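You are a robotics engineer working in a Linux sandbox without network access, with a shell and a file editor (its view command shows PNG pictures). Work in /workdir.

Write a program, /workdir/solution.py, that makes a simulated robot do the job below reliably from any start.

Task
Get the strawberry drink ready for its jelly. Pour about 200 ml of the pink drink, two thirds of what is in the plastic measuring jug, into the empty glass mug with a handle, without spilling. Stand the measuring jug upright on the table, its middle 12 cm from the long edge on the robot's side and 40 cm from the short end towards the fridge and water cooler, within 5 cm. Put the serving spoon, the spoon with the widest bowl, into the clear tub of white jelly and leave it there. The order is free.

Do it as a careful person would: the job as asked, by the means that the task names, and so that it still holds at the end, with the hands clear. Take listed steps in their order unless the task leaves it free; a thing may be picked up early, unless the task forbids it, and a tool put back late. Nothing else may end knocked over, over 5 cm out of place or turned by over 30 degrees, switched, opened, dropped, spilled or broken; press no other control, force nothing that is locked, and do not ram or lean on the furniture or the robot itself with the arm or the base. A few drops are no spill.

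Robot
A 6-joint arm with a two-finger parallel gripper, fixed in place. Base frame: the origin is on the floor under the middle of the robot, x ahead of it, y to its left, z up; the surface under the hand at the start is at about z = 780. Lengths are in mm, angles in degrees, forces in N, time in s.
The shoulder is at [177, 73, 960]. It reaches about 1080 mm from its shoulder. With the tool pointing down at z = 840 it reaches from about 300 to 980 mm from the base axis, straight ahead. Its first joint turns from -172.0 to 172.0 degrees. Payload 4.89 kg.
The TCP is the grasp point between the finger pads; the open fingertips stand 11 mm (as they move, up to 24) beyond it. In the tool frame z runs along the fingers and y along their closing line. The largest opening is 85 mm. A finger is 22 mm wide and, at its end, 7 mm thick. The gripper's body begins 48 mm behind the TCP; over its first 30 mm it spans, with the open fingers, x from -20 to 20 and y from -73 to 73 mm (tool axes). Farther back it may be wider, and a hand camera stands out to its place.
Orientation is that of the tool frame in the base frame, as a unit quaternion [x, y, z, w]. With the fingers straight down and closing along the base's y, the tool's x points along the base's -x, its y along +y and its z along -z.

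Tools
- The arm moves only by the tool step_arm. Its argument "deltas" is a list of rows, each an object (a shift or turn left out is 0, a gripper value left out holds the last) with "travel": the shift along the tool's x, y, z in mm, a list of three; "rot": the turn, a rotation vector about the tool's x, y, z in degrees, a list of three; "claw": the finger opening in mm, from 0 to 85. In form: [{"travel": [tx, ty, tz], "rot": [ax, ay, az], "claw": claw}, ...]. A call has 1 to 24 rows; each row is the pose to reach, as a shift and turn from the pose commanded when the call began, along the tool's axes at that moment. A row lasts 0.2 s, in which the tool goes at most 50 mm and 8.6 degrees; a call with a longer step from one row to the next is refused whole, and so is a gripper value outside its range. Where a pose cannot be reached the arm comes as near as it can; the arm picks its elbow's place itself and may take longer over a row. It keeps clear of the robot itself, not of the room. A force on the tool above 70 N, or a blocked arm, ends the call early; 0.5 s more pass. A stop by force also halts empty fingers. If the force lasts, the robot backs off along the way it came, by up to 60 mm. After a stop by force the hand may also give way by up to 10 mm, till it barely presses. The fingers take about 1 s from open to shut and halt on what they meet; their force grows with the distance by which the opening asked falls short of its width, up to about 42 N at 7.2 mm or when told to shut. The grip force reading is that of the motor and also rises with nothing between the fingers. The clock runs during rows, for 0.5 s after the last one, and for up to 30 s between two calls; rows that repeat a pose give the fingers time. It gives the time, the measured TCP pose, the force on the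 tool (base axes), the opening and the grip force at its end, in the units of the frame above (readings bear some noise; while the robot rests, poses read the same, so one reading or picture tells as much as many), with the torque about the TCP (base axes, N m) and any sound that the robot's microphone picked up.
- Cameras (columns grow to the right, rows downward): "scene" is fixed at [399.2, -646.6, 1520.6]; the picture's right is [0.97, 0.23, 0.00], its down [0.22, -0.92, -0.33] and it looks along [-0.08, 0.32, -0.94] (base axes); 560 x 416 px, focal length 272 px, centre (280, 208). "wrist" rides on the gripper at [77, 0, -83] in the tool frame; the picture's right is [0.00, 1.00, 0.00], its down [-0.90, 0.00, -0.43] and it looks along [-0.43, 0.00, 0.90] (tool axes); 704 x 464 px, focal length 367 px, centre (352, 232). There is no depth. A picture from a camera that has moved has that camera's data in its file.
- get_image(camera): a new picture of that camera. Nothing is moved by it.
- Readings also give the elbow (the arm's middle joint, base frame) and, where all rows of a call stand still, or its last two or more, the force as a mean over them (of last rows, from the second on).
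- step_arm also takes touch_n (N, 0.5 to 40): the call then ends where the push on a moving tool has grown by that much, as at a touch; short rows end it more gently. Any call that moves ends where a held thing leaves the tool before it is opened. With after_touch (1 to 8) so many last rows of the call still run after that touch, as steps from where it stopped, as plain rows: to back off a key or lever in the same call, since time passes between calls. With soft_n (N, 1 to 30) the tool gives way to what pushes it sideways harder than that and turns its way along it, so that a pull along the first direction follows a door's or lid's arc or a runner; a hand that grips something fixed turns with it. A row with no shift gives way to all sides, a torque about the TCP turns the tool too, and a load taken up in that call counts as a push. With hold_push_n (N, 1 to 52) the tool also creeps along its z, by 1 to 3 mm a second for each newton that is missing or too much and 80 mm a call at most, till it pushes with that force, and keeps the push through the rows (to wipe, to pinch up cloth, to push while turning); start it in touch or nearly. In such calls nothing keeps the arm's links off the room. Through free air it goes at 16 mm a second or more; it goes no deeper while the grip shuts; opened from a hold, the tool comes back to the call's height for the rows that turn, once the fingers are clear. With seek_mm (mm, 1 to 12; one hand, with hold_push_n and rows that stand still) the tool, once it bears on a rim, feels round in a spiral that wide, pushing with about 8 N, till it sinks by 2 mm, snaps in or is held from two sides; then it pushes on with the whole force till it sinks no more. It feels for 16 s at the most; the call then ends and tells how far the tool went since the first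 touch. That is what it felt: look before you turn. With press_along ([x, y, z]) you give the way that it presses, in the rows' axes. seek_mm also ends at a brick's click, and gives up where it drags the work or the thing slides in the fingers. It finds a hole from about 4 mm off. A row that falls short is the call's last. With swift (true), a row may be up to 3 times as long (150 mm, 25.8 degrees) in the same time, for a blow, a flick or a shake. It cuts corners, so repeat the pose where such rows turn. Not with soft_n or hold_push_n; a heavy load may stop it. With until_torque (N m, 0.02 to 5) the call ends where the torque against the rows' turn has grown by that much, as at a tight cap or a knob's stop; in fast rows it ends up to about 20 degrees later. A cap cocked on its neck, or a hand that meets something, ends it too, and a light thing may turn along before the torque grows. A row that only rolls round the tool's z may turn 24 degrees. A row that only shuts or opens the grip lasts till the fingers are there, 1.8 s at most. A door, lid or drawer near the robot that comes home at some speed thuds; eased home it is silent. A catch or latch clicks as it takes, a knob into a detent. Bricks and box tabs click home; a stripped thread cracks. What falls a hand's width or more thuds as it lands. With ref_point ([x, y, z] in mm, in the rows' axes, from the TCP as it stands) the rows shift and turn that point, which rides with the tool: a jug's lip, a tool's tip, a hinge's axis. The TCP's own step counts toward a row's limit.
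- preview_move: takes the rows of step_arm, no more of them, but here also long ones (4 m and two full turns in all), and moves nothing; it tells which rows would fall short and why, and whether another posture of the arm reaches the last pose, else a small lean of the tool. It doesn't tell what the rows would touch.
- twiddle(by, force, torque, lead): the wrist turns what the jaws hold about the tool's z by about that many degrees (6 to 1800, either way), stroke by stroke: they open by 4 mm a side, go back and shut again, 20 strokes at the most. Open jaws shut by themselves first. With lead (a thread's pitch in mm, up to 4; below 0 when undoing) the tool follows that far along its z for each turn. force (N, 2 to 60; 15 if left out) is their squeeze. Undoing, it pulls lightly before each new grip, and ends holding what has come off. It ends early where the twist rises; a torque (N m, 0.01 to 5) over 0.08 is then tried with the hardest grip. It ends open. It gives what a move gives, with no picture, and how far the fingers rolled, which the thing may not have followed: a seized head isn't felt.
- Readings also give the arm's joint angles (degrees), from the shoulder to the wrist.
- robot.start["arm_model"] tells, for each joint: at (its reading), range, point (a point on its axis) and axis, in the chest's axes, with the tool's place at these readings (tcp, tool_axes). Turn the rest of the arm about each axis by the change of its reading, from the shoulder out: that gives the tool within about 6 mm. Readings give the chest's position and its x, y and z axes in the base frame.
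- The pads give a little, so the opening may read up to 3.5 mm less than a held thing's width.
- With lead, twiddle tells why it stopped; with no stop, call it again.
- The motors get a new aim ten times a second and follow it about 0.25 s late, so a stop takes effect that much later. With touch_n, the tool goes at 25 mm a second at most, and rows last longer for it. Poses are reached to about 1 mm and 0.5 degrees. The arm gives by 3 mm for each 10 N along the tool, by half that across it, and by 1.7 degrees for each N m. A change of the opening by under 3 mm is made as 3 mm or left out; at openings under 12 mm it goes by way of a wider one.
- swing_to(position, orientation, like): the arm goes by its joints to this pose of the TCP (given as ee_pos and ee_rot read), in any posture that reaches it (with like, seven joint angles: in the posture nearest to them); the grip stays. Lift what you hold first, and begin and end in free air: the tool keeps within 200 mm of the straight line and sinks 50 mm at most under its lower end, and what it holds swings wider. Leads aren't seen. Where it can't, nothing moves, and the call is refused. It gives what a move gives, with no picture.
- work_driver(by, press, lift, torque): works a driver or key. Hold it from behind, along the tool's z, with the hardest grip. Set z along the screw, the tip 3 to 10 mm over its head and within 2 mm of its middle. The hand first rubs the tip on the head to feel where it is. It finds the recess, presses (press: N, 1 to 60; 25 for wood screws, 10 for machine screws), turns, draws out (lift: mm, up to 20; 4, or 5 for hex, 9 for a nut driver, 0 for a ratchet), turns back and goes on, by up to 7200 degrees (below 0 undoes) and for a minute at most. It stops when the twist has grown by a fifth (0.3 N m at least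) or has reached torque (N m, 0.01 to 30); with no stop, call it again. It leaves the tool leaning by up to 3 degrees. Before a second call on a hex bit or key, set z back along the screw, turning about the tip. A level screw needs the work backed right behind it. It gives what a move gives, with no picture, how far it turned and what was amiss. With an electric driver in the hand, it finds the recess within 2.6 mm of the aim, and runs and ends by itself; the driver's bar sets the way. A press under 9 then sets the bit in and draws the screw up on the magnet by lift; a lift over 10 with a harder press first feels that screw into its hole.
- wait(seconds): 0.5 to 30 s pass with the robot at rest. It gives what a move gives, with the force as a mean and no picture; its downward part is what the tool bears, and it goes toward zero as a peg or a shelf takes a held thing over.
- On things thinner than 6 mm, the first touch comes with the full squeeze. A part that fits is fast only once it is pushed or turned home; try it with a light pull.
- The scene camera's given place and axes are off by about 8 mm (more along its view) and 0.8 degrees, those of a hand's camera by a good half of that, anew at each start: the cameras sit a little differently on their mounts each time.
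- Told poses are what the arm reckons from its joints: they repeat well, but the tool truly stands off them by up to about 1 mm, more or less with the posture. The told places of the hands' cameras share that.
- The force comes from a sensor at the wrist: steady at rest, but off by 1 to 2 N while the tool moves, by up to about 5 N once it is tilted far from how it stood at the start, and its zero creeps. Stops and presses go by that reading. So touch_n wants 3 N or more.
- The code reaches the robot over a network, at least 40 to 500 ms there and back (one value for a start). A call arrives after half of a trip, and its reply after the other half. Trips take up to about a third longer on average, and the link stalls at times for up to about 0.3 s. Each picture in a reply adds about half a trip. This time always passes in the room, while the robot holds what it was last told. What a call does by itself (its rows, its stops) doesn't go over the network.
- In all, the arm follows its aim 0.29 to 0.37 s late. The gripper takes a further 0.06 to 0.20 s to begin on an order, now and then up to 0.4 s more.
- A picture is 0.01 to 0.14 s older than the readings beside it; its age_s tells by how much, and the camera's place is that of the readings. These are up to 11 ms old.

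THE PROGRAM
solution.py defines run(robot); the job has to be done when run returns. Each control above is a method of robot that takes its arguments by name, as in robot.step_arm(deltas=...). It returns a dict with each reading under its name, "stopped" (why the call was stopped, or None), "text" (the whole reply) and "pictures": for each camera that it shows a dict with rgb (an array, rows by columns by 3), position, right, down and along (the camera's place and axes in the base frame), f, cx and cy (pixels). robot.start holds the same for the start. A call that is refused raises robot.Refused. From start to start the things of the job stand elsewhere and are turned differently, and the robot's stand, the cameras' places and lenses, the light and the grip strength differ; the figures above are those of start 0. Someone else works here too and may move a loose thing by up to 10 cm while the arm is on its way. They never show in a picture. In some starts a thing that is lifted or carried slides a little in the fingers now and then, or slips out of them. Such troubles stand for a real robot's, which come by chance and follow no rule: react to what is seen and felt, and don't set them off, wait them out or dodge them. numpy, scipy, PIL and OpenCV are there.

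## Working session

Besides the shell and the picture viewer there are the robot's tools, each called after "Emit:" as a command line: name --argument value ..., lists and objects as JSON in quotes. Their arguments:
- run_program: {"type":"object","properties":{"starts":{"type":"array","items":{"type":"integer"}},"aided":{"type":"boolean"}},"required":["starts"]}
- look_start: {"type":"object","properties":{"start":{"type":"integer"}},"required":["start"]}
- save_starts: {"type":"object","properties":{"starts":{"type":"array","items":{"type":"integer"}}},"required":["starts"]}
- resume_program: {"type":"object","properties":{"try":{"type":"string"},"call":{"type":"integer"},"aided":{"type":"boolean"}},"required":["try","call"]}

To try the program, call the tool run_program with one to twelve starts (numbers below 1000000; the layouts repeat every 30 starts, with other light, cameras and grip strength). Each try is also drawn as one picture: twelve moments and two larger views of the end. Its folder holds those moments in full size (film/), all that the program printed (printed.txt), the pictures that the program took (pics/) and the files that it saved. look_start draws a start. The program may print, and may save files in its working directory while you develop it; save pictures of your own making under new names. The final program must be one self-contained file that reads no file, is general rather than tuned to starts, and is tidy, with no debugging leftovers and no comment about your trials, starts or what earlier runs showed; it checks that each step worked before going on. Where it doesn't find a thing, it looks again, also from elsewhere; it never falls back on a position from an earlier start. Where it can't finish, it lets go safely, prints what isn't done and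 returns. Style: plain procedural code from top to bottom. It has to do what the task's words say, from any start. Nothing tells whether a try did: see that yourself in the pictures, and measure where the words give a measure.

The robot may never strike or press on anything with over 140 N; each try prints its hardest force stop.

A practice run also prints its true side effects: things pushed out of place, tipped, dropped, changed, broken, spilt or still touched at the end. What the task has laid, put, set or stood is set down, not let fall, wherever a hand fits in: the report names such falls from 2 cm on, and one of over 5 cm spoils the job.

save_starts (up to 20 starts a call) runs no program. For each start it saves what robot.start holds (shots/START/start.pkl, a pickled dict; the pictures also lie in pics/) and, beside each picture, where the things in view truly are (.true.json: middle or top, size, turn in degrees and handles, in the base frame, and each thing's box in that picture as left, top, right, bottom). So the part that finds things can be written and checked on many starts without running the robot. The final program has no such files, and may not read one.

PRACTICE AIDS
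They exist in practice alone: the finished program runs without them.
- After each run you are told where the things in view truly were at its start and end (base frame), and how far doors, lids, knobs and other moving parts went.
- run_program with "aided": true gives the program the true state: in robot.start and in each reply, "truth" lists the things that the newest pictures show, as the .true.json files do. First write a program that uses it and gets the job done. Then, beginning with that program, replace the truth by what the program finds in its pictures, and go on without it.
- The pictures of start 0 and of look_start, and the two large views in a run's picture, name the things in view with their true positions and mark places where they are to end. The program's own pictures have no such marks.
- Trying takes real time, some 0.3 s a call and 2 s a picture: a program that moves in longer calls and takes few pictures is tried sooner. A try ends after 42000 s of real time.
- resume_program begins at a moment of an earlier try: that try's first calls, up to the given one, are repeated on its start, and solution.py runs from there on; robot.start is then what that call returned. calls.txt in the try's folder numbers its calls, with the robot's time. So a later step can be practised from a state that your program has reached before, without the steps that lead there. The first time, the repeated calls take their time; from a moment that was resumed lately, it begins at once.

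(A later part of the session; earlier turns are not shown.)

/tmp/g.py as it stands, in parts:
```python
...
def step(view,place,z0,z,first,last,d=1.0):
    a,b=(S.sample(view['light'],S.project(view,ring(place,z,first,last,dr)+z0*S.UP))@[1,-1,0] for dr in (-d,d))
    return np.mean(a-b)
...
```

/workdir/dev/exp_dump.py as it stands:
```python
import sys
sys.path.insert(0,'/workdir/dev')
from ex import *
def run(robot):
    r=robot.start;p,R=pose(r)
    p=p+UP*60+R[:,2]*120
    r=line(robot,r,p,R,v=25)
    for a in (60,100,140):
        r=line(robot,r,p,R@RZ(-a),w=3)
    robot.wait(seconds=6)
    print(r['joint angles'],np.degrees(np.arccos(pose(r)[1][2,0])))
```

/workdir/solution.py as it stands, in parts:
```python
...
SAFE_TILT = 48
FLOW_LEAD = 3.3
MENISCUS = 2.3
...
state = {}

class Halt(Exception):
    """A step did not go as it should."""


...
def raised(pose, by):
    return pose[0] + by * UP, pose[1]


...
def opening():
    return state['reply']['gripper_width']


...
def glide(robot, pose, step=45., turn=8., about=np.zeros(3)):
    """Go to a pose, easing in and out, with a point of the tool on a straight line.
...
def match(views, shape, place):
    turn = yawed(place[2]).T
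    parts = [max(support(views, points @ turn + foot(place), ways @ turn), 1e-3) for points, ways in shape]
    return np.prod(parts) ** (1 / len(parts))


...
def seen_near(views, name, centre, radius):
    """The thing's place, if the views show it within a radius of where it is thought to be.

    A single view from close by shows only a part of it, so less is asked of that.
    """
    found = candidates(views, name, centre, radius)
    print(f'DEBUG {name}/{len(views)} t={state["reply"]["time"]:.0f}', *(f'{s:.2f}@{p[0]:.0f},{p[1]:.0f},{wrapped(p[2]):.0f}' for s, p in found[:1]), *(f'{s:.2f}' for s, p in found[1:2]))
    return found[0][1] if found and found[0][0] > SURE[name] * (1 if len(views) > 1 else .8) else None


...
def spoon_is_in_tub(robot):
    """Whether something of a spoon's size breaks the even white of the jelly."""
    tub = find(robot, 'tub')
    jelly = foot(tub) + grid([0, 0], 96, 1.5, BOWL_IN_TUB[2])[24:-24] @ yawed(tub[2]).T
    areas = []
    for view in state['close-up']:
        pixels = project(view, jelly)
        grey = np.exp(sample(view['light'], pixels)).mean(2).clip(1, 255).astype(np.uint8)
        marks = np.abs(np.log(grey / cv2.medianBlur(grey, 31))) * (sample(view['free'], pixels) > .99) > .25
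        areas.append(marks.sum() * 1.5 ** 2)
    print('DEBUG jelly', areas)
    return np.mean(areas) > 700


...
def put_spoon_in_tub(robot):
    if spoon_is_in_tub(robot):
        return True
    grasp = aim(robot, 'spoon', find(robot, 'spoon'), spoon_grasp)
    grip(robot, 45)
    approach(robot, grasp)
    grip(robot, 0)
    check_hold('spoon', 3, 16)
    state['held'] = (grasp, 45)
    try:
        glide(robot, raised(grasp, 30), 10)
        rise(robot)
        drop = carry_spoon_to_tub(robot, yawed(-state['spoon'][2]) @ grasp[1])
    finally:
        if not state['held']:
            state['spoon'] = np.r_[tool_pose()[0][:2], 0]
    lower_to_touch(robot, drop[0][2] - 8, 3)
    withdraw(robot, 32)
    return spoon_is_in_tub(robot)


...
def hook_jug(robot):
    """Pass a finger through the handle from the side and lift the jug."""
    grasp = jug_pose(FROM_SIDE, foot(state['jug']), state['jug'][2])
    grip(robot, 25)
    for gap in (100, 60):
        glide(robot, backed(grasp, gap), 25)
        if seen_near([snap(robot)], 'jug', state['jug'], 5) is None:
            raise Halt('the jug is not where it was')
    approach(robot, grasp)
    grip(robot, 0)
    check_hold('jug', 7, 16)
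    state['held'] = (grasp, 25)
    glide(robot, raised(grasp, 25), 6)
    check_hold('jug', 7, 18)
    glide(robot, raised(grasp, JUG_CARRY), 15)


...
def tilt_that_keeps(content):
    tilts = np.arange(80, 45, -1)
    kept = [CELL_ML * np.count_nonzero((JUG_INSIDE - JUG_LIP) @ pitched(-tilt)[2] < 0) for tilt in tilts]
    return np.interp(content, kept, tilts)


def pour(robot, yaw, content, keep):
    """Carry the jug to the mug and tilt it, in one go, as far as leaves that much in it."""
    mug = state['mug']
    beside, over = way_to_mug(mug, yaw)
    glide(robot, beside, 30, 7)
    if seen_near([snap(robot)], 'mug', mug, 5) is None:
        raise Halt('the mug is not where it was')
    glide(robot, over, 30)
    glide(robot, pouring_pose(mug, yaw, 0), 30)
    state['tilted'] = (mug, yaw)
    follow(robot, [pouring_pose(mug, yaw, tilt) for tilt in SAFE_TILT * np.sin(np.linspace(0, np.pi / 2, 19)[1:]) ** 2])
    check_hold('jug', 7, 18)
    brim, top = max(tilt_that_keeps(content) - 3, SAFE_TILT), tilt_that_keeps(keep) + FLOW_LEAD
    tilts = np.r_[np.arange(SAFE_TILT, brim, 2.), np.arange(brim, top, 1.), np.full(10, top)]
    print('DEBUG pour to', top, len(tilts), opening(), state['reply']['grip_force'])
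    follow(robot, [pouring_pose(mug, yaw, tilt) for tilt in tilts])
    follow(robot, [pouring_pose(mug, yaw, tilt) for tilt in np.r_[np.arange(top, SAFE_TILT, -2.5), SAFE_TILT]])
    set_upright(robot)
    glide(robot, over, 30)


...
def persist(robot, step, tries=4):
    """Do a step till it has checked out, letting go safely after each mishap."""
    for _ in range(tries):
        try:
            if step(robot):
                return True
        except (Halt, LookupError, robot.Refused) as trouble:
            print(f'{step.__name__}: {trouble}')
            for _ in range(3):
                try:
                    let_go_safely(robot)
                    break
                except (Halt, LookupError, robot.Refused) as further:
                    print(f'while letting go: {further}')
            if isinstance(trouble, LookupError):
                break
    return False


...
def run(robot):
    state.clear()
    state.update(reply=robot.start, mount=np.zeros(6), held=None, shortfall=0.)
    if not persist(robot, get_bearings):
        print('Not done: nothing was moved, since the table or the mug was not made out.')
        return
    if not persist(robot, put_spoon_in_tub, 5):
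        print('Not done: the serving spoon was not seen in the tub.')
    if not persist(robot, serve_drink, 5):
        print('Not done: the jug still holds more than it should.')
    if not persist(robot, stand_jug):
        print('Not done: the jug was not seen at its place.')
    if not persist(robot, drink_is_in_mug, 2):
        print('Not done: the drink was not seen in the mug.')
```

Emit:
resume_program --try "037_start10" --call 98 --aided true

```text
start 10: the program ran to its end; ended at 297 s after 34 calls; force stops 0; side effects: measuring jug is still touched; picture: runs/041_start10/film.png
truly, at the start (base frame, mm): measuring jug middle [519.0, -362.0, 852.0], turned -19.0 degrees; glass mug middle [328.0, -448.0, 846.0], turned -116.0 degrees; table front strip top [407.0, -477.0, 780.0], turned -135.0 degrees; serving spoon middle [63.0, -829.0, 791.0], turned 175.0 degrees; clear plastic tub middle [672.0, -540.0, 812.0], turned 52.0 degrees
truly, at the end (base frame, mm): measuring jug middle [244.0, -435.0, 1034.0], turned 180.0 degrees; glass mug middle [328.0, -448.0, 846.0], turned -116.0 degrees; table front strip top [407.0, -477.0, 780.0], turned -135.0 degrees; serving spoon middle [677.0, -502.0, 831.0], turned -129.0 degrees; clear plastic tub middle [672.0, -540.0, 812.0], turned 52.0 degrees
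truly, parts that move: dial turns from 0 (shut) to 355 (open) degrees: 0 at the start, 0 to 0 on the way, 0 at the end; golden syrup bottle flip lid turns from 0 (shut) to 150 (open) degrees: -0 at the start, -0 to -0 on the way, -0 at the end
start 0.2 7 [18.9  3.3 73.4] [98.8 -1.5 84.2] [2.6, -1.7, -3.5] [0.26, 0.39, -0.37] 9.6
24 23.6 27 [19.3  3.5 72.8] [98.7 -1.3 85. ] [1.7, -2.0, -3.2] [0.29, 0.23, -0.22] 9.6
24 23.6 27 [19.3  3.5 72.8] [98.7 -1.3 85. ] [1.8, -1.5, -3.1] [0.31, 0.23, -0.25] 9.6
48 47.9 50 [18.8  3.8 73.9] [99.2 -0.7 84.8] [2.1, -1.2, -3.0] [0.33, 0.07, -0.31] 9.6
48 47.9 50 [18.8  3.8 73.9] [99.2 -0.7 84.8] [1.7, -1.7, -2.8] [0.34, 0.06, -0.24] 9.6
70 70.1 72 [18.5  3.2 73.9] [98.5 -0.9 85. ] [2.2, -2.1, -1.8] [0.23, -0.09, -0.33] 9.6
70 70.1 72 [18.5  3.2 73.9] [98.5 -0.9 85. ] [2.2, -2.1, -1.3] [0.27, -0.08, -0.32] 9.6
73 73.0 75 [18.9  3.1 73.9] [98.2 -0.6 84.7] [1.8, -1.9, -1.8] [0.19, -0.11, -0.26] 9.6
73 73.0 75 [18.9  3.1 73.9] [98.2 -0.6 84.7] [1.9, -1.9, -1.3] [0.24, -0.1, -0.29] 9.6
48 48.0 50 [18.9  2.8 73.9] [99.4 -0.7 84.7] [2.6, -1.7, -1.3] [0.26, 0.01, -0.37] 9.6
48 48.0 50 [18.9  2.8 73.9] [99.4 -0.7 84.7] [2.7, -1.4, -1.3] [0.25, 0.01, -0.39] 9.6
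0 0.2 7 [19.   3.  74.1] [98.9 -0.7 84.3] [2.4, -2.1, -1.6] [0.18, 0.16, -0.32] 9.6
0 0.2 7 [19.   3.  74.1] [98.9 -0.7 84.3] [2.4, -2.2, -1.7] [0.18, 0.16, -0.33] 9.6
```

```bash
cd /workdir && cp solution.py dev/exp_weigh.py && cp dev/solution_v4.py solution.py
```

```text
(no output)
```

```bash
cd /workdir && python3 - <<'E'
import re
s=open('dev/solution_v4.py').read()
def rep(a,b,n=1):
    global s
    assert s.count(a)==n,(s.count(a),a)
    s=s.replace(a,b)
rep("FLOW_LEAD = 3.3","FLOW_LEAD = 2.7")
rep("put_spoon_in_tub, 5)","put_spoon_in_tub, 10)")
s=s.replace("print(f'DEBUG ","debug(f'").replace("print('DEBUG ","debug('")
rep("class Halt(Exception):","def debug(*words):\n    print(*words, file=open('debug.txt', 'a'))\n\n\nclass Halt(Exception):")
rep("            print(f'{step.__name__}: {trouble}')\n","            print(f'{step.__name__}: {trouble}')\n            debug('TROUBLE', state['reply']['time'], trouble)\n")
open('dev/solution_v4.py','w').write(s);open('solution.py','w').write(s)
E
python3 -c "import solution"; cat > dev/summ.py <<'E'
import sys,glob,re,collections
for d in sorted(sum((glob.glob(f'/workdir/runs/{p}*') for p in sys.argv[1:]),[])):
    try:L=open(d+'/debug.txt').read().split('\n')
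    except FileNotFoundError: continue
    sc=collections.defaultdict(list);g=[];o=[]
    for l in L:
        m=re.match(r'(\w+/\d) t=\d+ ?([\d.]*)',l)
        if m: sc[m[1]].append(float(m[2] or 0))
        elif l.startswith('gauge'): g.append(round(float(l.split()[2])))
        elif l.startswith('pour'): o.append(l.split()[-2:])
        elif l.startswith('yaws'): o.append(l[5:].replace('. ',' ').replace('  ',' '))
    print(d.split('/')[-1],' '.join(f'{k}:{min(v):.2f}x{len(v)}' for k,v in sorted(sc.items())),g,o)
E
```

```text
(no output)
```

Emit:
run_program --starts '[3,4,5,6,7,9,11,12]'

```text
start 3: the program ran to its end; ended at 243 s after 124 calls; force stops 0; side effects: none; picture: runs/042_start3/film.png
truly, at the start (base frame, mm): measuring jug middle [663.0, -115.0, 852.0], turned -70.0 degrees; glass mug middle [399.0, -482.0, 846.0], turned -173.0 degrees; table front strip top [371.0, -442.0, 780.0], turned -135.0 degrees; serving spoon middle [151.0, -632.0, 791.0], turned -136.0 degrees; clear plastic tub middle [626.0, -604.0, 812.0], turned 149.0 degrees
truly, at the end (base frame, mm): measuring jug middle [616.0, -188.0, 852.0], turned -151.0 degrees; glass mug middle [399.0, -482.0, 846.0], turned -173.0 degrees; table front strip top [371.0, -442.0, 780.0], turned -135.0 degrees; serving spoon middle [600.0, -583.0, 831.0], turned -31.0 degrees; clear plastic tub middle [626.0, -604.0, 812.0], turned 149.0 degrees; artificial flower bunch middle [425.0, -768.0, 877.0], turned -135.0 degrees; coconut jelly middle [627.0, -603.0, 790.0]; woven flower basket middle [440.0, -772.0, 826.0], turned -135.0 degrees

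start 4: the program ran to its end; ended at 261 s after 128 calls; force stops 0; side effects: none; picture: runs/042_start4/film.png
truly, at the start (base frame, mm): measuring jug middle [698.0, -282.0, 852.0], turned 44.0 degrees; glass mug middle [480.0, -394.0, 846.0], turned 57.0 degrees; table front strip top [442.0, -442.0, 780.0], turned -135.0 degrees; serving spoon middle [248.0, -578.0, 791.0], turned -124.0 degrees; clear plastic tub middle [778.0, -545.0, 812.0], turned 30.0 degrees
truly, at the end (base frame, mm): measuring jug middle [687.0, -191.0, 852.0], turned -152.0 degrees; glass mug middle [480.0, -394.0, 846.0], turned 57.0 degrees; table front strip top [442.0, -442.0, 780.0], turned -135.0 degrees; serving spoon middle [718.0, -559.0, 833.0], turned 30.0 degrees; clear plastic tub middle [778.0, -545.0, 812.0], turned 30.0 degrees; artificial flower bunch middle [496.0, -768.0, 877.0], turned -135.0 degrees
truly, parts that move: golden syrup bottle flip lid turns from 0 (shut) to 150 (open) degrees: -0 at the start, -0 to -0 on the way, -0 at the end

start 5: the program ran to its end; ended at 260 s after 124 calls; force stops 0; side effects: none; picture: runs/042_start5/film.png
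truly, at the start (base frame, mm): measuring jug middle [670.0, -297.0, 852.0], turned -90.0 degrees; glass mug middle [435.0, -395.0, 846.0], turned 146.0 degrees; table front strip top [371.0, -442.0, 780.0], turned -135.0 degrees; serving spoon middle [45.0, -778.0, 791.0], turned 5.0 degrees; clear plastic tub middle [631.0, -637.0, 812.0], turned -59.0 degrees
truly, at the end (base frame, mm): measuring jug middle [617.0, -186.0, 852.0], turned -156.0 degrees; glass mug middle [435.0, -395.0, 846.0], turned 146.0 degrees; table front strip top [371.0, -442.0, 780.0], turned -135.0 degrees; serving spoon middle [647.0, -667.0, 831.0], turned 121.0 degrees; clear plastic tub middle [631.0, -637.0, 812.0], turned -59.0 degrees; coconut jelly middle [630.0, -637.0, 790.0]; artificial flower bunch middle [425.0, -768.0, 877.0], turned -135.0 degrees
truly, parts that move: golden syrup bottle flip lid turns from 0 (shut) to 150 (open) degrees: -0 at the start, -0 to -0 on the way, -0 at the end; dial turns from 0 (shut) to 355 (open) degrees: 0 at the start, 0 to 0 on the way, 0 at the end

start 6: the program ran to its end; ended at 310 s after 145 calls; force stops 0; side effects: none; picture: runs/042_start6/film.png
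truly, at the start (base frame, mm): measuring jug middle [674.0, -240.0, 852.0], turned -170.0 degrees; glass mug middle [500.0, -423.0, 846.0], turned -122.0 degrees; table front strip top [407.0, -477.0, 780.0], turned -135.0 degrees; serving spoon middle [64.0, -774.0, 791.0], turned -155.0 degrees; clear plastic tub middle [599.0, -646.0, 812.0], turned -35.0 degrees
truly, at the end (base frame, mm): measuring jug middle [655.0, -216.0, 852.0], turned 134.0 degrees; glass mug middle [500.0, -423.0, 846.0], turned -122.0 degrees; table front strip top [407.0, -477.0, 780.0], turned -135.0 degrees; serving spoon middle [577.0, -621.0, 831.0], turned -35.0 degrees; clear plastic tub middle [599.0, -646.0, 812.0], turned -35.0 degrees; coconut jelly middle [598.0, -647.0, 790.0]
truly, parts that move: dial turns from 0 (shut) to 355 (open) degrees: 0 at the start, 0 to 0 on the way, 0 at the end

start 7: the program ran to its end; ended at 477 s after 218 calls; force stops 0; side effects: none; picture: runs/042_start7/film.png
truly, at the start (base frame, mm): measuring jug middle [655.0, -146.0, 852.0], turned 20.0 degrees; glass mug middle [382.0, -485.0, 846.0], turned -64.0 degrees; table front strip top [407.0, -477.0, 780.0], turned -135.0 degrees; serving spoon middle [69.0, -825.0, 791.0], turned 5.0 degrees; clear plastic tub middle [703.0, -603.0, 812.0], turned -68.0 degrees
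truly, at the end (base frame, mm): measuring jug middle [649.0, -226.0, 852.0], turned -151.0 degrees; glass mug middle [382.0, -485.0, 846.0], turned -64.0 degrees; serving spoon middle [699.0, -641.0, 831.0], turned 127.0 degrees; clear plastic tub middle [703.0, -603.0, 812.0], turned -68.0 degrees; artificial flower bunch middle [461.0, -803.0, 877.0], turned -135.0 degrees
truly, parts that move: dial turns from 0 (shut) to 355 (open) degrees: 0 at the start, 0 to 0 on the way, 0 at the end; golden syrup bottle flip lid turns from 0 (shut) to 150 (open) degrees: -0 at the start, -0 to -0 on the way, -0 at the end
put_spoon_in_tub: stopped in row 5: the held thing left the tool; the commanded pose is now the measured one
put_spoon_in_tub: stopped in row 8: the held thing left the tool; the commanded pose is now the measured one
put_spoon_in_tub: stopped in row 4: the held thing left the tool; the commanded pose is now the measured one
put_spoon_in_tub: stopped in row 9: the held thing left the tool; the commanded pose is now the measured one

start 9: the program ran to its end; ended at 259 s after 124 calls; force stops 0; side effects: none; picture: runs/042_start9/film.png
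truly, at the start (base frame, mm): measuring jug middle [629.0, -171.0, 852.0], turned -13.0 degrees; glass mug middle [412.0, -508.0, 846.0], turned -126.0 degrees; table front strip top [371.0, -442.0, 780.0], turned -135.0 degrees; serving spoon middle [103.0, -798.0, 791.0], turned 62.0 degrees; clear plastic tub middle [634.0, -620.0, 812.0], turned 96.0 degrees
truly, at the end (base frame, mm): measuring jug middle [615.0, -189.0, 852.0], turned -150.0 degrees; glass mug middle [412.0, -508.0, 846.0], turned -126.0 degrees; table front strip top [371.0, -442.0, 780.0], turned -135.0 degrees; serving spoon middle [624.0, -655.0, 831.0], turned 96.0 degrees; clear plastic tub middle [634.0, -620.0, 812.0], turned 96.0 degrees; artificial flower bunch middle [425.0, -768.0, 877.0], turned -135.0 degrees; coconut jelly middle [635.0, -620.0, 790.0]; woven flower basket middle [440.0, -772.0, 826.0], turned -135.0 degrees
truly, parts that move: dial turns from 0 (shut) to 355 (open) degrees: 0 at the start, 0 to 0 on the way, 0 at the end

start 11: the program ran to its end; ended at 332 s after 149 calls; force stops 0; side effects: none; picture: runs/042_start11/film.png
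truly, at the start (base frame, mm): measuring jug middle [751.0, -182.0, 852.0], turned 143.0 degrees; glass mug middle [463.0, -497.0, 846.0], turned 146.0 degrees; table front strip top [407.0, -477.0, 780.0], turned -135.0 degrees; serving spoon middle [144.0, -638.0, 791.0], turned -150.0 degrees; clear plastic tub middle [748.0, -690.0, 812.0], turned -138.0 degrees
truly, at the end (base frame, mm): measuring jug middle [647.0, -223.0, 852.0], turned -146.0 degrees; glass mug middle [463.0, -497.0, 846.0], turned 146.0 degrees; table front strip top [407.0, -477.0, 780.0], turned -135.0 degrees; serving spoon middle [773.0, -641.0, 833.0], turned -147.0 degrees; clear plastic tub middle [748.0, -690.0, 812.0], turned -138.0 degrees; artificial flower bunch middle [461.0, -803.0, 877.0], turned -135.0 degrees; woven flower basket middle [476.0, -807.0, 826.0], turned -135.0 degrees
truly, parts that move: golden syrup bottle flip lid turns from 0 (shut) to 150 (open) degrees: -0 at the start, -0 to -0 on the way, -0 at the end
put_spoon_in_tub: stopped in row 1: the held thing left the tool; the commanded pose is now the measured one

start 12: the program ran to its end; ended at 272 s after 127 calls; force stops 0; side effects: none; picture: runs/042_start12/film.png
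truly, at the start (base frame, mm): measuring jug middle [615.0, -139.0, 852.0], turned 101.0 degrees; glass mug middle [478.0, -470.0, 846.0], turned 64.0 degrees; table front strip top [407.0, -407.0, 780.0], turned -135.0 degrees; serving spoon middle [274.0, -413.0, 791.0], turned -129.0 degrees; clear plastic tub middle [717.0, -586.0, 812.0], turned 86.0 degrees
truly, at the end (base frame, mm): measuring jug middle [651.0, -156.0, 852.0], turned -153.0 degrees; glass mug middle [478.0, -470.0, 846.0], turned 64.0 degrees; table front strip top [407.0, -407.0, 780.0], turned -135.0 degrees; serving spoon middle [704.0, -528.0, 833.0], turned -94.0 degrees; clear plastic tub middle [717.0, -586.0, 812.0], turned 86.0 degrees; artificial flower bunch middle [461.0, -733.0, 877.0], turned -135.0 degrees; woven flower basket middle [476.0, -737.0, 826.0], turned -135.0 degrees; coconut jelly middle [718.0, -586.0, 790.0]
truly, parts that move: golden syrup bottle flip lid turns from 0 (shut) to 150 (open) degrees: -0 at the start, -0 to -0 on the way, -0 at the end
```

```bash
cd /workdir; python3 dev/summ.py 042; cat runs/042_start7/debug.txt | cut -c1-110 | head -48; echo; tail -16 runs/042_start6/debug.txt; sed -n 1,400p runs/042_start7/calls.txt | awk '$2>75 && $2<105' | tr '\n' ';'
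```

```text
042_start11 jug/1:0.51x5 jug/2:0.73x3 mug/1:0.80x1 mug/2:0.56x2 spoon/1:0.66x3 spoon/2:0.58x2 tub/1:0.76x1 tub/2:0.78x3 [295, 70] ['[ 90 95 100 105 110 115 120 125 130.]', ['9.6', '27.7']]
042_start12 jug/1:0.50x5 jug/2:0.75x3 mug/1:0.79x1 mug/2:0.57x2 spoon/1:0.59x2 spoon/2:0.66x1 tub/1:0.82x1 tub/2:0.81x2 [306, 86] ['[ 90 95 100 105 110 115 120 125 130.]', ['9.6', '30.5']]
042_start3 jug/1:0.51x5 jug/2:0.65x3 mug/1:0.70x1 mug/2:0.51x2 spoon/1:0.73x1 spoon/2:0.71x1 tub/1:0.82x1 tub/2:0.78x2 [301, 108] ['[ 90 95 100 105 110 115 120 125 130.]', ['10.9', '21.8']]
042_start4 jug/1:0.49x5 jug/2:0.64x3 mug/1:0.72x1 mug/2:0.49x2 spoon/1:0.66x2 spoon/2:0.68x1 tub/1:0.77x1 tub/2:0.81x2 [299, 110] ['[ 90 95 100 105 110 115 120 125.]', ['10.8', '21.5']]
042_start5 jug/1:0.50x5 jug/2:0.65x3 mug/1:0.78x1 mug/2:0.53x2 spoon/1:0.64x1 spoon/2:0.67x1 tub/1:0.79x1 tub/2:0.82x2 [304, 80] ['[ 90 95 100 105 110 115 120 125.]', ['9.6', '27.0']]
042_start6 jug/1:0.50x6 jug/2:0.72x4 mug/1:0.73x1 mug/2:0.52x3 spoon/1:0.80x1 spoon/2:0.72x1 tub/1:0.81x1 tub/2:0.80x2 [304, 116] ['[ 90 95 100 105 110 115 120 125 130.]', ['10.9', '23.1']]
042_start7 jug/1:0.55x5 jug/2:0.68x3 mug/1:0.71x1 mug/2:0.53x2 spoon/1:0.58x5 spoon/2:0.56x8 tub/1:0.82x1 tub/2:0.82x6 [297, 104] ['[ 90 95 100 105 110 115 120 125.]', ['10.8', '23.9']]
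042_start9 jug/1:0.52x5 jug/2:0.62x3 mug/1:0.78x1 mug/2:0.54x2 spoon/1:0.66x1 spoon/2:0.73x1 tub/1:0.81x1 tub/2:0.82x2 [304, 114] ['[ 90 95 100 105 110 115 120 125 130.]', ['10.9', '39.8']]
goal [ 655.1 -220.1 -135.1] mount [4.5, 0.7, 1.8, 0.2, -0.5, 0.1]
survey mug 0.44 [ 374. -464.   -0.]
mug/2 t=38 0.53@373,-465,0 0.16
survey tub 0.84 [ 700. -603.  111.]
tub/2 t=48 0.87@701,-604,112 0.49
jelly [np.float64(0.0), np.float64(0.0)]
survey spoon 0.61 [  69. -825.    5.]
spoon/2 t=66 0.69@68,-825,5 0.26
spoon/1 t=75 0.68@69,-826,5 0.27
TROUBLE 92.6 stopped in row 5: the held thing left the tool; the commanded pose is now the measured one
tub/2 t=107 0.87@701,-604,111 0.50
jelly [np.float64(0.0), np.float64(0.0)]
spoon/2 t=115 0.69@101,-808,16 0.24
spoon/2 t=122 0.67@100,-808,16 0.27
spoon/1 t=131 0.66@102,-809,16 0.27
TROUBLE 145.5 stopped in row 8: the held thing left the tool; the commanded pose is now the measured one
tub/2 t=160 0.87@701,-604,111 0.50
jelly [np.float64(0.0), np.float64(0.0)]
spoon/2 t=169 0.69@26,-825,14 0.27
spoon/2 t=176 0.70@25,-825,14 0.33
spoon/1 t=184 0.64@27,-826,14 0.27
TROUBLE 197.6 stopped in row 4: the held thing left the tool; the commanded pose is now the measured one
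tub/2 t=214 0.87@701,-603,111 0.50
jelly [np.float64(0.0), np.float64(0.0)]
spoon/2 t=223 0.70@18,-827,13 0.33
spoon/1 t=228 0.65@18,-828,13 0.34
TROUBLE 245.9 stopped in row 9: the held thing left the tool; the commanded pose is now the measured one
tub/2 t=259 0.87@701,-604,112 0.50
jelly [np.float64(0.0), np.float64(0.0)]
spoon/2 t=267 0.56@176,-776,35 0.24
spoon/2 t=274 0.60@177,-779,32
spoon/1 t=282 0.58@176,-779,34 0.28
tub/1 t=299 0.82@701,-603,111 0.46
tub/2 t=320 0.82@701,-603,112 0.47
jelly [np.float64(2925.0), np.float64(1356.75)]
survey jug 0.66 [ 640. -151.   20.]
jug/2 t=329 0.68@640,-152,20 0.25
jug/1 t=335 0.80@641,-152,20 0.12
jug/2 t=371 0.76@662,-217,-151 0.19
mug/2 t=379 0.53@373,-464,1 0.15
jug/1 t=388 0.61@664,-216,-150 0.20
gauge 39.7 297.28033671174376
yaws [ 90.  95. 100. 105. 110. 115. 120. 125.]
jug/1 t=394 0.56@662,-218,-148
jug/1 t=396 0.55@661,-218,-149
mug/1 t=409 0.71@374,-461,1
pour to 72.15257700408594 31 10.8 23.9
jug/1 t=458 0.61@663,-219,-151 0.19

jug/2 t=157 0.75@690,-190,-150 0.15
mug/2 t=164 0.52@514,-403,3 0.19
jug/1 t=174 0.62@689,-190,-150 0.13
gauge 40.45 303.60383713749695
yaws [ 90.  95. 100. 105. 110. 115. 120. 125. 130.]
jug/1 t=181 0.50@692,-189,-145
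jug/1 t=184 0.50@685,-191,-148
mug/1 t=197 0.73@511,-395,2
pour to 71.85982235474552 31 10.9 23.1
jug/1 t=246 0.61@689,-191,-150 0.20
gauge 17.7 116.23925373850234
jug/2 t=261 0.74@690,-191,-150 0.15
mug/2 t=269 0.67@515,-403,12 0.22
jug/1 t=275 0.70@691,-190,-150
jug/2 t=306 0.72@668,-226,134 0.26
pink 0.71207594871521 0.05202817916870117
30 78.3 s step_arm;31 83.4 s step_arm;32 85.2 s step_arm;33 87.0 s step_arm;34 89.7 s step_arm;35 91.5 s step_arm;36 92.6 s step_arm;37 94.2 s step_arm;38 96.4 s step_arm;39 98.3 s step_arm;40 102.9 s step_arm;41 103.1 s get_image;
```

```bash
cd /workdir && cat > dev/margins.py <<'E'
import sys,glob,re,numpy as np
for d in sorted(sum((glob.glob(f'/workdir/runs/{p}*') for p in sys.argv[1:]),[])):
    try:L=open(d+'/debug.txt').read().split('\n')
    except FileNotFoundError: continue
    R=[(m[1],np.array([float(m[2]),float(m[3])])) if m else (l.split(' ')[0],None) for l in L for m in [re.match(r'(\w+/\d) t=\d+ [\d.]*@(-?\d+),(-?\d+)',l)]]
    for i,(k,p) in enumerate(R):
        if k=='yaws' and R[i+3][1] is not None:
            mug=[q for kk,q in R[:i] if kk=='mug/2'][-1];top=[q for kk,q in R[:i] if kk=='jug/2'][-1];side=R[i-2][1]
            print(d[-11:],'side-top',side-top,'gaps',[round(np.linalg.norm(R[i+j][1]-side),1) for j in (1,2)],'mug',round(np.linalg.norm(R[i+3][1]-mug),1))
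E
python3 dev/margins.py 042; for s in 6 11 9; do t=$(grep -A1 '^pour' runs/042_start$s/debug.txt | tail -1 | sed 's/.*t=\([0-9]*\).*/\1/'); awk -v t=$t '$2>t-32 && $2<t-12' runs/042_start$s/calls.txt | tr '\n' ';'; echo; done; cp dev/exp_dump.py solution.py
```

```text
042_start11 side-top [-1. -1.] gaps [np.float64(3.2), np.float64(3.2)] mug 3.6
042_start12 side-top [-1.  1.] gaps [np.float64(4.1), np.float64(3.6)] mug 4.5
/042_start3 side-top [1. 1.] gaps [np.float64(3.6), np.float64(4.0)] mug 3.6
/042_start4 side-top [ 2. -1.] gaps [np.float64(3.0), np.float64(5.4)] mug 2.8
/042_start5 side-top [1. 1.] gaps [np.float64(3.0), np.float64(6.3)] mug 1.4
/042_start6 side-top [-1.  0.] gaps [np.float64(3.2), np.float64(4.1)] mug 8.5
/042_start7 side-top [2. 1.] gaps [np.float64(2.8), np.float64(3.6)] mug 3.2
/042_start9 side-top [-1. -1.] gaps [np.float64(5.8), np.float64(4.2)] mug 2.2
102 216.0 s step_arm;103 219.1 s step_arm;104 224.0 s step_arm;105 226.9 s step_arm;106 229.4 s step_arm;107 233.1 s step_arm;
128 280.1 s step_arm;129 283.2 s step_arm;130 288.2 s step_arm;131 291.1 s step_arm;132 294.3 s step_arm;133 298.0 s step_arm;
102 210.1 s step_arm;103 212.2 s step_arm;104 215.4 s step_arm;105 220.2 s step_arm;106 222.9 s step_arm;107 226.0 s step_arm;108 229.6 s step_arm;
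```

Emit:
resume_program --try "042_start6" --call 105

```text
start 6: the program ran to its end; ended at 248 s after 5 calls; force stops 0; side effects: measuring jug tipped; spilled 121 ml or g; measuring jug is still touched; something was spilt; picture: runs/043_start6/film.png
truly, at the start (base frame, mm): measuring jug middle [674.0, -240.0, 852.0], turned -170.0 degrees; glass mug middle [500.0, -423.0, 846.0], turned -122.0 degrees; table front strip top [407.0, -477.0, 780.0], turned -135.0 degrees; serving spoon middle [64.0, -774.0, 791.0], turned -155.0 degrees; clear plastic tub middle [599.0, -646.0, 812.0], turned -35.0 degrees
truly, at the end (base frame, mm): measuring jug middle [515.0, -518.0, 1103.0], turned 28.0 degrees; glass mug middle [500.0, -423.0, 846.0], turned -122.0 degrees; table front strip top [407.0, -477.0, 780.0], turned -135.0 degrees; serving spoon middle [577.0, -621.0, 831.0], turned -35.0 degrees; clear plastic tub middle [599.0, -646.0, 812.0], turned -35.0 degrees; coconut jelly middle [598.0, -647.0, 790.0]; artificial flower bunch middle [461.0, -803.0, 877.0], turned -135.0 degrees
[-48.2, 14.6, 0.0, 96.9, 21.5, -103.5, -139.9] 139.9745223781244
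```

Emit:
resume_program --try "042_start11" --call 131

```text
start 11: the program ran to its end; ended at 313 s after 5 calls; force stops 0; side effects: measuring jug tipped; spilled 88 ml or g; measuring jug is still touched; something was spilt; picture: runs/044_start11/film.png
truly, at the start (base frame, mm): measuring jug middle [751.0, -182.0, 852.0], turned 143.0 degrees; glass mug middle [463.0, -497.0, 846.0], turned 146.0 degrees; table front strip top [407.0, -477.0, 780.0], turned -135.0 degrees; serving spoon middle [144.0, -638.0, 791.0], turned -150.0 degrees; clear plastic tub middle [748.0, -690.0, 812.0], turned -138.0 degrees
truly, at the end (base frame, mm): measuring jug middle [471.0, -622.0, 1103.0], turned 24.0 degrees; glass mug middle [463.0, -497.0, 846.0], turned 146.0 degrees; table front strip top [407.0, -477.0, 780.0], turned -135.0 degrees; serving spoon middle [773.0, -641.0, 833.0], turned -147.0 degrees; clear plastic tub middle [748.0, -690.0, 812.0], turned -138.0 degrees; artificial flower bunch middle [461.0, -803.0, 877.0], turned -135.0 degrees; woven flower basket middle [476.0, -807.0, 826.0], turned -135.0 degrees; coconut jelly middle [747.0, -689.0, 790.0]
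[-56.0, 21.8, 0.0, 87.0, 18.9, -104.1, -139.8] 139.69261043398578
```

Emit:
resume_program --try "042_start9" --call 106

```text
start 9: the simulator could not run this start; take another
```

```bash
cd /workdir && cp dev/solution_v4.py solution.py
```

```text
(no output)
```

```bash
cd /workdir && python3 - <<'E'
s=open('dev/solution_v4.py').read()
def rep(a,b,n=1):
    global s
    assert s.count(a)==n,(s.count(a),a)
    s=s.replace(a,b)
rep("put_spoon_in_tub, 10)","put_spoon_in_tub, 12)")
rep("        glide(robot, raised(grasp, 30), 10)\n","")
rep("'mug', mug, 5) is None","'mug', mug, 10) is None")
rep("'jug', state['jug'], 5) is None","'jug', state['jug'], 6) is None")
rep('''    brim, top = max(tilt_that_keeps(content) - 3, SAFE_TILT), tilt_that_keeps(keep) + FLOW_LEAD
''','''    # A handle that sits deeper in the pads lets the jug lean further by itself.
    lean = np.interp(opening(), [9.6, 10.8], [1, -1])
    brim, top = max(tilt_that_keeps(content) - 3, SAFE_TILT), tilt_that_keeps(keep) + FLOW_LEAD - lean
''')
open('dev/solution_v4.py','w').write(s);open('solution.py','w').write(s)
E
python3 -c "import solution"; awk '$2>66 && $2<93' runs/027_start8/calls.txt | tr '\n' ';'
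```

```text
28 67.7 s step_arm;29 68.0 s get_image;30 70.1 s step_arm;31 72.9 s step_arm;32 75.0 s step_arm;33 76.9 s step_arm;34 79.5 s step_arm;35 81.8 s step_arm;36 84.2 s step_arm;37 87.8 s step_arm;38 88.1 s get_image;39 91.9 s step_arm;40 92.1 s get_image;
```

Emit:
run_program --starts '[13,14,16,17,18,19]'

```text
start 13: the program ran to its end; ended at 373 s after 168 calls; force stops 0; side effects: spilled 188 ml or g; something was spilt; picture: runs/046_start13/film.png
truly, at the start (base frame, mm): measuring jug middle [745.0, -198.0, 852.0], turned 119.0 degrees; glass mug middle [519.0, -445.0, 846.0], turned 19.0 degrees; table front strip top [442.0, -442.0, 780.0], turned -135.0 degrees; serving spoon middle [280.0, -631.0, 791.0], turned 108.0 degrees; clear plastic tub middle [661.0, -633.0, 812.0], turned -49.0 degrees
truly, at the end (base frame, mm): measuring jug middle [689.0, -190.0, 852.0], turned -151.0 degrees; glass mug middle [519.0, -445.0, 846.0], turned 19.0 degrees; table front strip top [442.0, -442.0, 780.0], turned -135.0 degrees; serving spoon middle [683.0, -662.0, 832.0], turned 132.0 degrees; clear plastic tub middle [661.0, -633.0, 812.0], turned -49.0 degrees; artificial flower bunch middle [496.0, -768.0, 877.0], turned -135.0 degrees; spoon middle [318.0, -912.0, 789.0], turned -49.0 degrees; woven flower basket middle [511.0, -772.0, 826.0], turned -135.0 degrees; ice cube middle [458.0, -988.0, 796.0], turned 98.0 degrees; ice cube middle [429.0, -1016.0, 796.0], turned 170.0 degrees; ice cube middle [463.0, -1022.0, 796.0], turned -118.0 degrees; ice cube middle [494.0, -1006.0, 796.0], turned 26.0 degrees; glass ice bowl middle [463.0, -1022.0, 798.0], turned -135.0 degrees; ice cube middle [447.0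, -1052.0, 796.0], turned -118.0 degrees; bar spoon middle [258.0, -1029.0, 784.0], turned -47.0 degrees; ice cube middle [487.0, -1046.0, 796.0], turned -46.0 degrees
truly, parts that move: dial turns from 0 (shut) to 355 (open) degrees: 0 at the start, 0 to 0 on the way, 0 at the end
put_spoon_in_tub: the arm fell short of a pose
Not done: the drink was not seen in the mug.

start 14: the program ran to its end; ended at 274 s after 123 calls; force stops 0; side effects: none; picture: runs/046_start14/film.png
truly, at the start (base frame, mm): measuring jug middle [689.0, -117.0, 852.0], turned 19.0 degrees; glass mug middle [457.0, -514.0, 846.0], turned -62.0 degrees; table front strip top [407.0, -477.0, 780.0], turned -135.0 degrees; serving spoon middle [305.0, -630.0, 791.0], turned 162.0 degrees; clear plastic tub middle [723.0, -536.0, 812.0], turned 43.0 degrees
truly, at the end (base frame, mm): measuring jug middle [653.0, -227.0, 852.0], turned -151.0 degrees; glass mug middle [457.0, -514.0, 846.0], turned -62.0 degrees; table front strip top [407.0, -477.0, 780.0], turned -135.0 degrees; serving spoon middle [687.0, -545.0, 831.0], turned 42.0 degrees; clear plastic tub middle [723.0, -536.0, 812.0], turned 43.0 degrees; artificial flower bunch middle [461.0, -803.0, 877.0], turned -135.0 degrees; coconut jelly middle [724.0, -537.0, 790.0]; woven flower basket middle [476.0, -807.0, 826.0], turned -135.0 degrees
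truly, parts that move: golden syrup bottle flip lid turns from 0 (shut) to 150 (open) degrees: -0 at the start, -0 to -0 on the way, -0 at the end

start 16: the program ran to its end; ended at 274 s after 121 calls; force stops 0; side effects: none; picture: runs/046_start16/film.png
truly, at the start (base frame, mm): measuring jug middle [584.0, -194.0, 852.0], turned 28.0 degrees; glass mug middle [318.0, -468.0, 846.0], turned -68.0 degrees; table front strip top [371.0, -442.0, 780.0], turned -135.0 degrees; serving spoon middle [103.0, -676.0, 791.0], turned -76.0 degrees; clear plastic tub middle [599.0, -579.0, 812.0], turned -95.0 degrees
truly, at the end (base frame, mm): measuring jug middle [614.0, -190.0, 852.0], turned -153.0 degrees; glass mug middle [318.0, -468.0, 846.0], turned -68.0 degrees; table front strip top [371.0, -442.0, 780.0], turned -135.0 degrees; serving spoon middle [587.0, -545.0, 831.0], turned -95.0 degrees; clear plastic tub middle [599.0, -579.0, 812.0], turned -95.0 degrees; artificial flower bunch middle [425.0, -768.0, 877.0], turned -135.0 degrees
truly, parts that move: dial turns from 0 (shut) to 355 (open) degrees: 0 at the start, 0 to 0 on the way, 0 at the end; golden syrup bottle flip lid turns from 0 (shut) to 150 (open) degrees: -0 at the start, -0 to -0 on the way, -0 at the end

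start 17: the program ran to its end; ended at 270 s after 123 calls; force stops 0; side effects: none; picture: runs/046_start17/film.png
truly, at the start (base frame, mm): measuring jug middle [583.0, -314.0, 852.0], turned -8.0 degrees; glass mug middle [322.0, -493.0, 846.0], turned -28.0 degrees; table front strip top [371.0, -513.0, 780.0], turned -135.0 degrees; serving spoon middle [47.0, -747.0, 791.0], turned 39.0 degrees; clear plastic tub middle [700.0, -600.0, 812.0], turned 24.0 degrees
truly, at the end (base frame, mm): measuring jug middle [615.0, -260.0, 852.0], turned -150.0 degrees; glass mug middle [322.0, -493.0, 846.0], turned -28.0 degrees; table front strip top [371.0, -513.0, 780.0], turned -135.0 degrees; serving spoon middle [722.0, -572.0, 831.0], turned -156.0 degrees; clear plastic tub middle [700.0, -600.0, 812.0], turned 24.0 degrees
truly, parts that move: dial turns from 0 (shut) to 355 (open) degrees: 0 at the start, 0 to 0 on the way, 0 at the end

start 18: the program ran to its end; ended at 234 s after 122 calls; force stops 0; side effects: none; picture: runs/046_start18/film.png
truly, at the start (base frame, mm): measuring jug middle [695.0, -234.0, 852.0], turned -161.0 degrees; glass mug middle [416.0, -501.0, 846.0], turned 132.0 degrees; table front strip top [407.0, -477.0, 780.0], turned -135.0 degrees; serving spoon middle [159.0, -728.0, 791.0], turned -70.0 degrees; clear plastic tub middle [653.0, -649.0, 812.0], turned -57.0 degrees
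truly, at the end (base frame, mm): measuring jug middle [651.0, -224.0, 852.0], turned -150.0 degrees; glass mug middle [416.0, -501.0, 846.0], turned 132.0 degrees; table front strip top [407.0, -477.0, 780.0], turned -135.0 degrees; serving spoon middle [632.0, -623.0, 831.0], turned -57.0 degrees; clear plastic tub middle [653.0, -649.0, 812.0], turned -57.0 degrees; artificial flower bunch middle [461.0, -803.0, 877.0], turned -135.0 degrees; coconut jelly middle [652.0, -649.0, 790.0]; woven flower basket middle [476.0, -807.0, 826.0], turned -135.0 degrees
truly, parts that move: dial turns from 0 (shut) to 355 (open) degrees: 0 at the start, 0 to 0 on the way, 0 at the end

start 19: the program ran to its end; ended at 260 s after 125 calls; force stops 0; side effects: none; picture: runs/046_start19/film.png
truly, at the start (base frame, mm): measuring jug middle [469.0, -366.0, 852.0], turned 102.0 degrees; glass mug middle [294.0, -507.0, 846.0], turned -66.0 degrees; serving spoon middle [114.0, -749.0, 791.0], turned -24.0 degrees; clear plastic tub middle [703.0, -626.0, 812.0], turned -130.0 degrees
truly, at the end (base frame, mm): glass mug middle [294.0, -507.0, 846.0], turned -66.0 degrees; serving spoon middle [722.0, -570.0, 833.0], turned -130.0 degrees; clear plastic tub middle [703.0, -626.0, 812.0], turned -130.0 degrees
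truly, parts that move: dial turns from 0 (shut) to 355 (open) degrees: 0 at the start, 0 to 0 on the way, 0 at the end; golden syrup bottle flip lid turns from 0 (shut) to 150 (open) degrees: -0 at the start, -0 to -0 on the way, -0 at the end
```

```bash
cd /workdir; python3 dev/summ.py 046; cat runs/046_start13/debug.txt | cut -c1-100; awk '$2>55 && $2<125' runs/046_start13/calls.txt | tr '\n' ';'; echo; awk '$2>255' runs/046_start13/calls.txt | tr '\n' ';'; ls runs/046_start13/pics | grep png | tail -12 | tr '\n' ' '; tail -4 runs/046_start19/debug.txt
```

```text
046_start13 jug/1:0.42x5 jug/2:0.67x3 mug/1:0.34x1 mug/2:0.41x3 spoon/1:0.54x2 spoon/2:0.52x3 tub/1:0.65x1 tub/2:0.77x3 [308, 104] ['[ 90 95 100 105 110 115.]', ['10.5', '36.9']]
046_start14 jug/1:0.47x5 jug/2:0.65x3 mug/1:0.66x1 mug/2:0.44x2 spoon/1:0.75x1 spoon/2:0.73x1 tub/1:0.77x1 tub/2:0.79x2 [310, 102] ['[ 90 95 100 105 110 115 120 125 130.]', ['10.8', '27.8']]
046_start16 jug/1:0.55x5 jug/2:0.66x3 mug/1:0.70x1 mug/2:0.45x2 spoon/1:0.66x1 spoon/2:0.57x1 tub/1:0.82x1 tub/2:0.82x2 [301, 88] ['[120.]', ['9.7', '28.7']]
046_start17 jug/1:0.49x5 jug/2:0.63x3 mug/1:0.63x1 mug/2:0.50x2 spoon/1:0.66x1 spoon/2:0.66x1 tub/1:0.78x1 tub/2:0.83x2 [304, 108] ['[120 125.]', ['10.4', '40.8']]
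046_start18 jug/1:0.50x5 jug/2:0.72x3 mug/1:0.74x1 mug/2:0.54x2 spoon/1:0.67x1 spoon/2:0.61x1 tub/1:0.72x1 tub/2:0.80x2 [304, 98] ['[ 90 95 100 105 110 115 120 125 130.]', ['10.8', '31.5']]
046_start19 jug/1:0.51x5 jug/2:0.73x3 mug/1:0.73x1 mug/2:0.54x2 spoon/1:0.57x2 spoon/2:0.63x1 tub/1:0.74x1 tub/2:0.83x2 [299, 92] ['[120.]', ['10.9', '20.5']]
goal [ 694.3 -184.7 -135.2] mount [1.6, -1.3, 10.5, -0.2, -0.0, -0.2]
survey mug 0.33 [  432. -1018.     4.]
mug/2 t=41 0.42@454,-942,1 0.36
mug/2 t=46 0.44@410,-947,2 0.41
survey tub 0.75 [ 661. -634.  131.]
tub/2 t=56 0.81@660,-633,131 0.51
jelly [np.float64(0.0), np.float64(0.0)]
survey spoon 0.55 [ 279. -629.  108.]
spoon/2 t=74 0.69@278,-630,108 0.23
spoon/1 t=79 0.57@279,-629,108 0.24
TROUBLE 91.9 the arm fell short of a pose
tub/2 t=114 0.80@660,-633,131 0.50
jelly [np.float64(0.0), np.float64(0.0)]
spoon/2 t=121 0.52@297,-716,104 0.25
survey spoon 0.65 [ 296. -720.  106.]
spoon/2 t=167 0.59@297,-718,105 0.32
spoon/1 t=172 0.54@296,-717,106 0.33
tub/1 t=187 0.65@660,-633,131 0.37
tub/2 t=208 0.77@661,-633,131 0.47
jelly [np.float64(2711.25), np.float64(2911.5)]
survey jug 0.68 [ 754. -211.  119.]
jug/2 t=217 0.69@753,-211,119 0.14
jug/1 t=222 0.55@754,-212,119 0.17
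jug/2 t=253 0.69@702,-180,-151 0.15
mug/2 t=262 0.41@398,-947,2 0.40
jug/1 t=274 0.54@702,-179,-151 0.13
gauge 40.95 307.82510610484235
yaws [ 90.  95. 100. 105. 110. 115.]
jug/1 t=280 0.49@708,-182,-148
jug/1 t=281 0.42@706,-182,-150
mug/1 t=298 0.34@388,-957,29
pour to 72.16516729597635 32 10.5 36.9
jug/1 t=352 0.52@703,-181,-151 0.12
gauge 16.2 104.20605366652208
jug/2 t=366 0.67@702,-182,-151 0.14
pink 0.533423662185669 0.5522124767303467
pink 0.532520055770874 0.5483560562133789
26 55.9 s step_arm;27 56.0 s get_image;28 69.9 s step_arm;29 70.0 s get_image;30 73.7 s step_arm;31 73.8 s get_image;32 77.2 s step_arm;33 79.2 s step_arm;34 79.3 s get_image;35 81.9 s step_arm;36 87.5 s step_arm;37 89.1 s step_arm;38 91.9 s step_arm;39 92.9 s step_arm;40 97.1 s step_arm;41 98.7 s step_arm;42 99.8 s step_arm;43 101.4 s step_arm;44 103.6 s step_arm;45 105.4 s step_arm;46 107.0 s step_arm;47 110.2 s step_arm;48 110.4 s get_image;49 114.1 s step_arm;50 114.2 s get_image;51 117.5 s step_arm;52 117.6 s get_image;53 121.3 s step_arm;54 121.4 s get_image;
115 258.7 s step_arm;116 258.8 s get_image;117 262.5 s step_arm;118 262.6 s get_image;119 267.6 s step_arm;120 271.6 s swing_to;121 274.2 s step_arm;122 274.3 s get_image;123 274.8 s preview_move;124 274.9 s preview_move;125 275.0 s preview_move;126 275.1 s preview_move;127 275.2 s preview_move;128 275.4 s preview_move;129 277.2 s step_arm;130 279.6 s step_arm;131 279.7 s get_image;132 281.3 s step_arm;133 281.4 s get_image;134 284.9 s step_arm;135 286.6 s step_arm;136 288.6 s step_arm;137 292.1 s step_arm;138 297.6 s step_arm;139 297.7 s get_image;140 301.1 s step_arm;141 304.0 s step_arm;142 308.4 s step_arm;143 314.2 s step_arm;144 316.6 s step_arm;145 319.6 s step_arm;146 324.4 s step_arm;147 327.2 s step_arm;148 331.4 s step_arm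;149 335.6 s step_arm;150 339.3 s step_arm;151 342.7 s step_arm;152 343.9 s step_arm;153 346.1 s step_arm;154 348.3 s step_arm;155 350.1 s step_arm;156 351.7 s step_arm;157 351.8 s get_image;158 353.3 s step_arm;159 355.9 s step_arm;160 359.9 s swing_to;161 362.1 s step_arm;162 362.3 s get_image;163 366.0 s step_arm;164 366.1 s get_image;165 371.4 s step_arm;166 371.5 s get_image;167 372.6 s step_arm;168 372.7 s get_image;141_wrist.png 144_wrist.png 146_wrist.png 151_wrist.png 160_wrist.png 162_wrist.png 169_wrist.png 190_wrist.png 195_wrist.png 198_wrist.png 200_wrist.png 202_wrist.png jug/1 t=242 0.61@624,-250,-152 0.27
gauge 14.7 92.21212743300947
jug/2 t=255 0.74@623,-250,-152 0.16
pink 0.7863500118255615 0.08399677276611328
```

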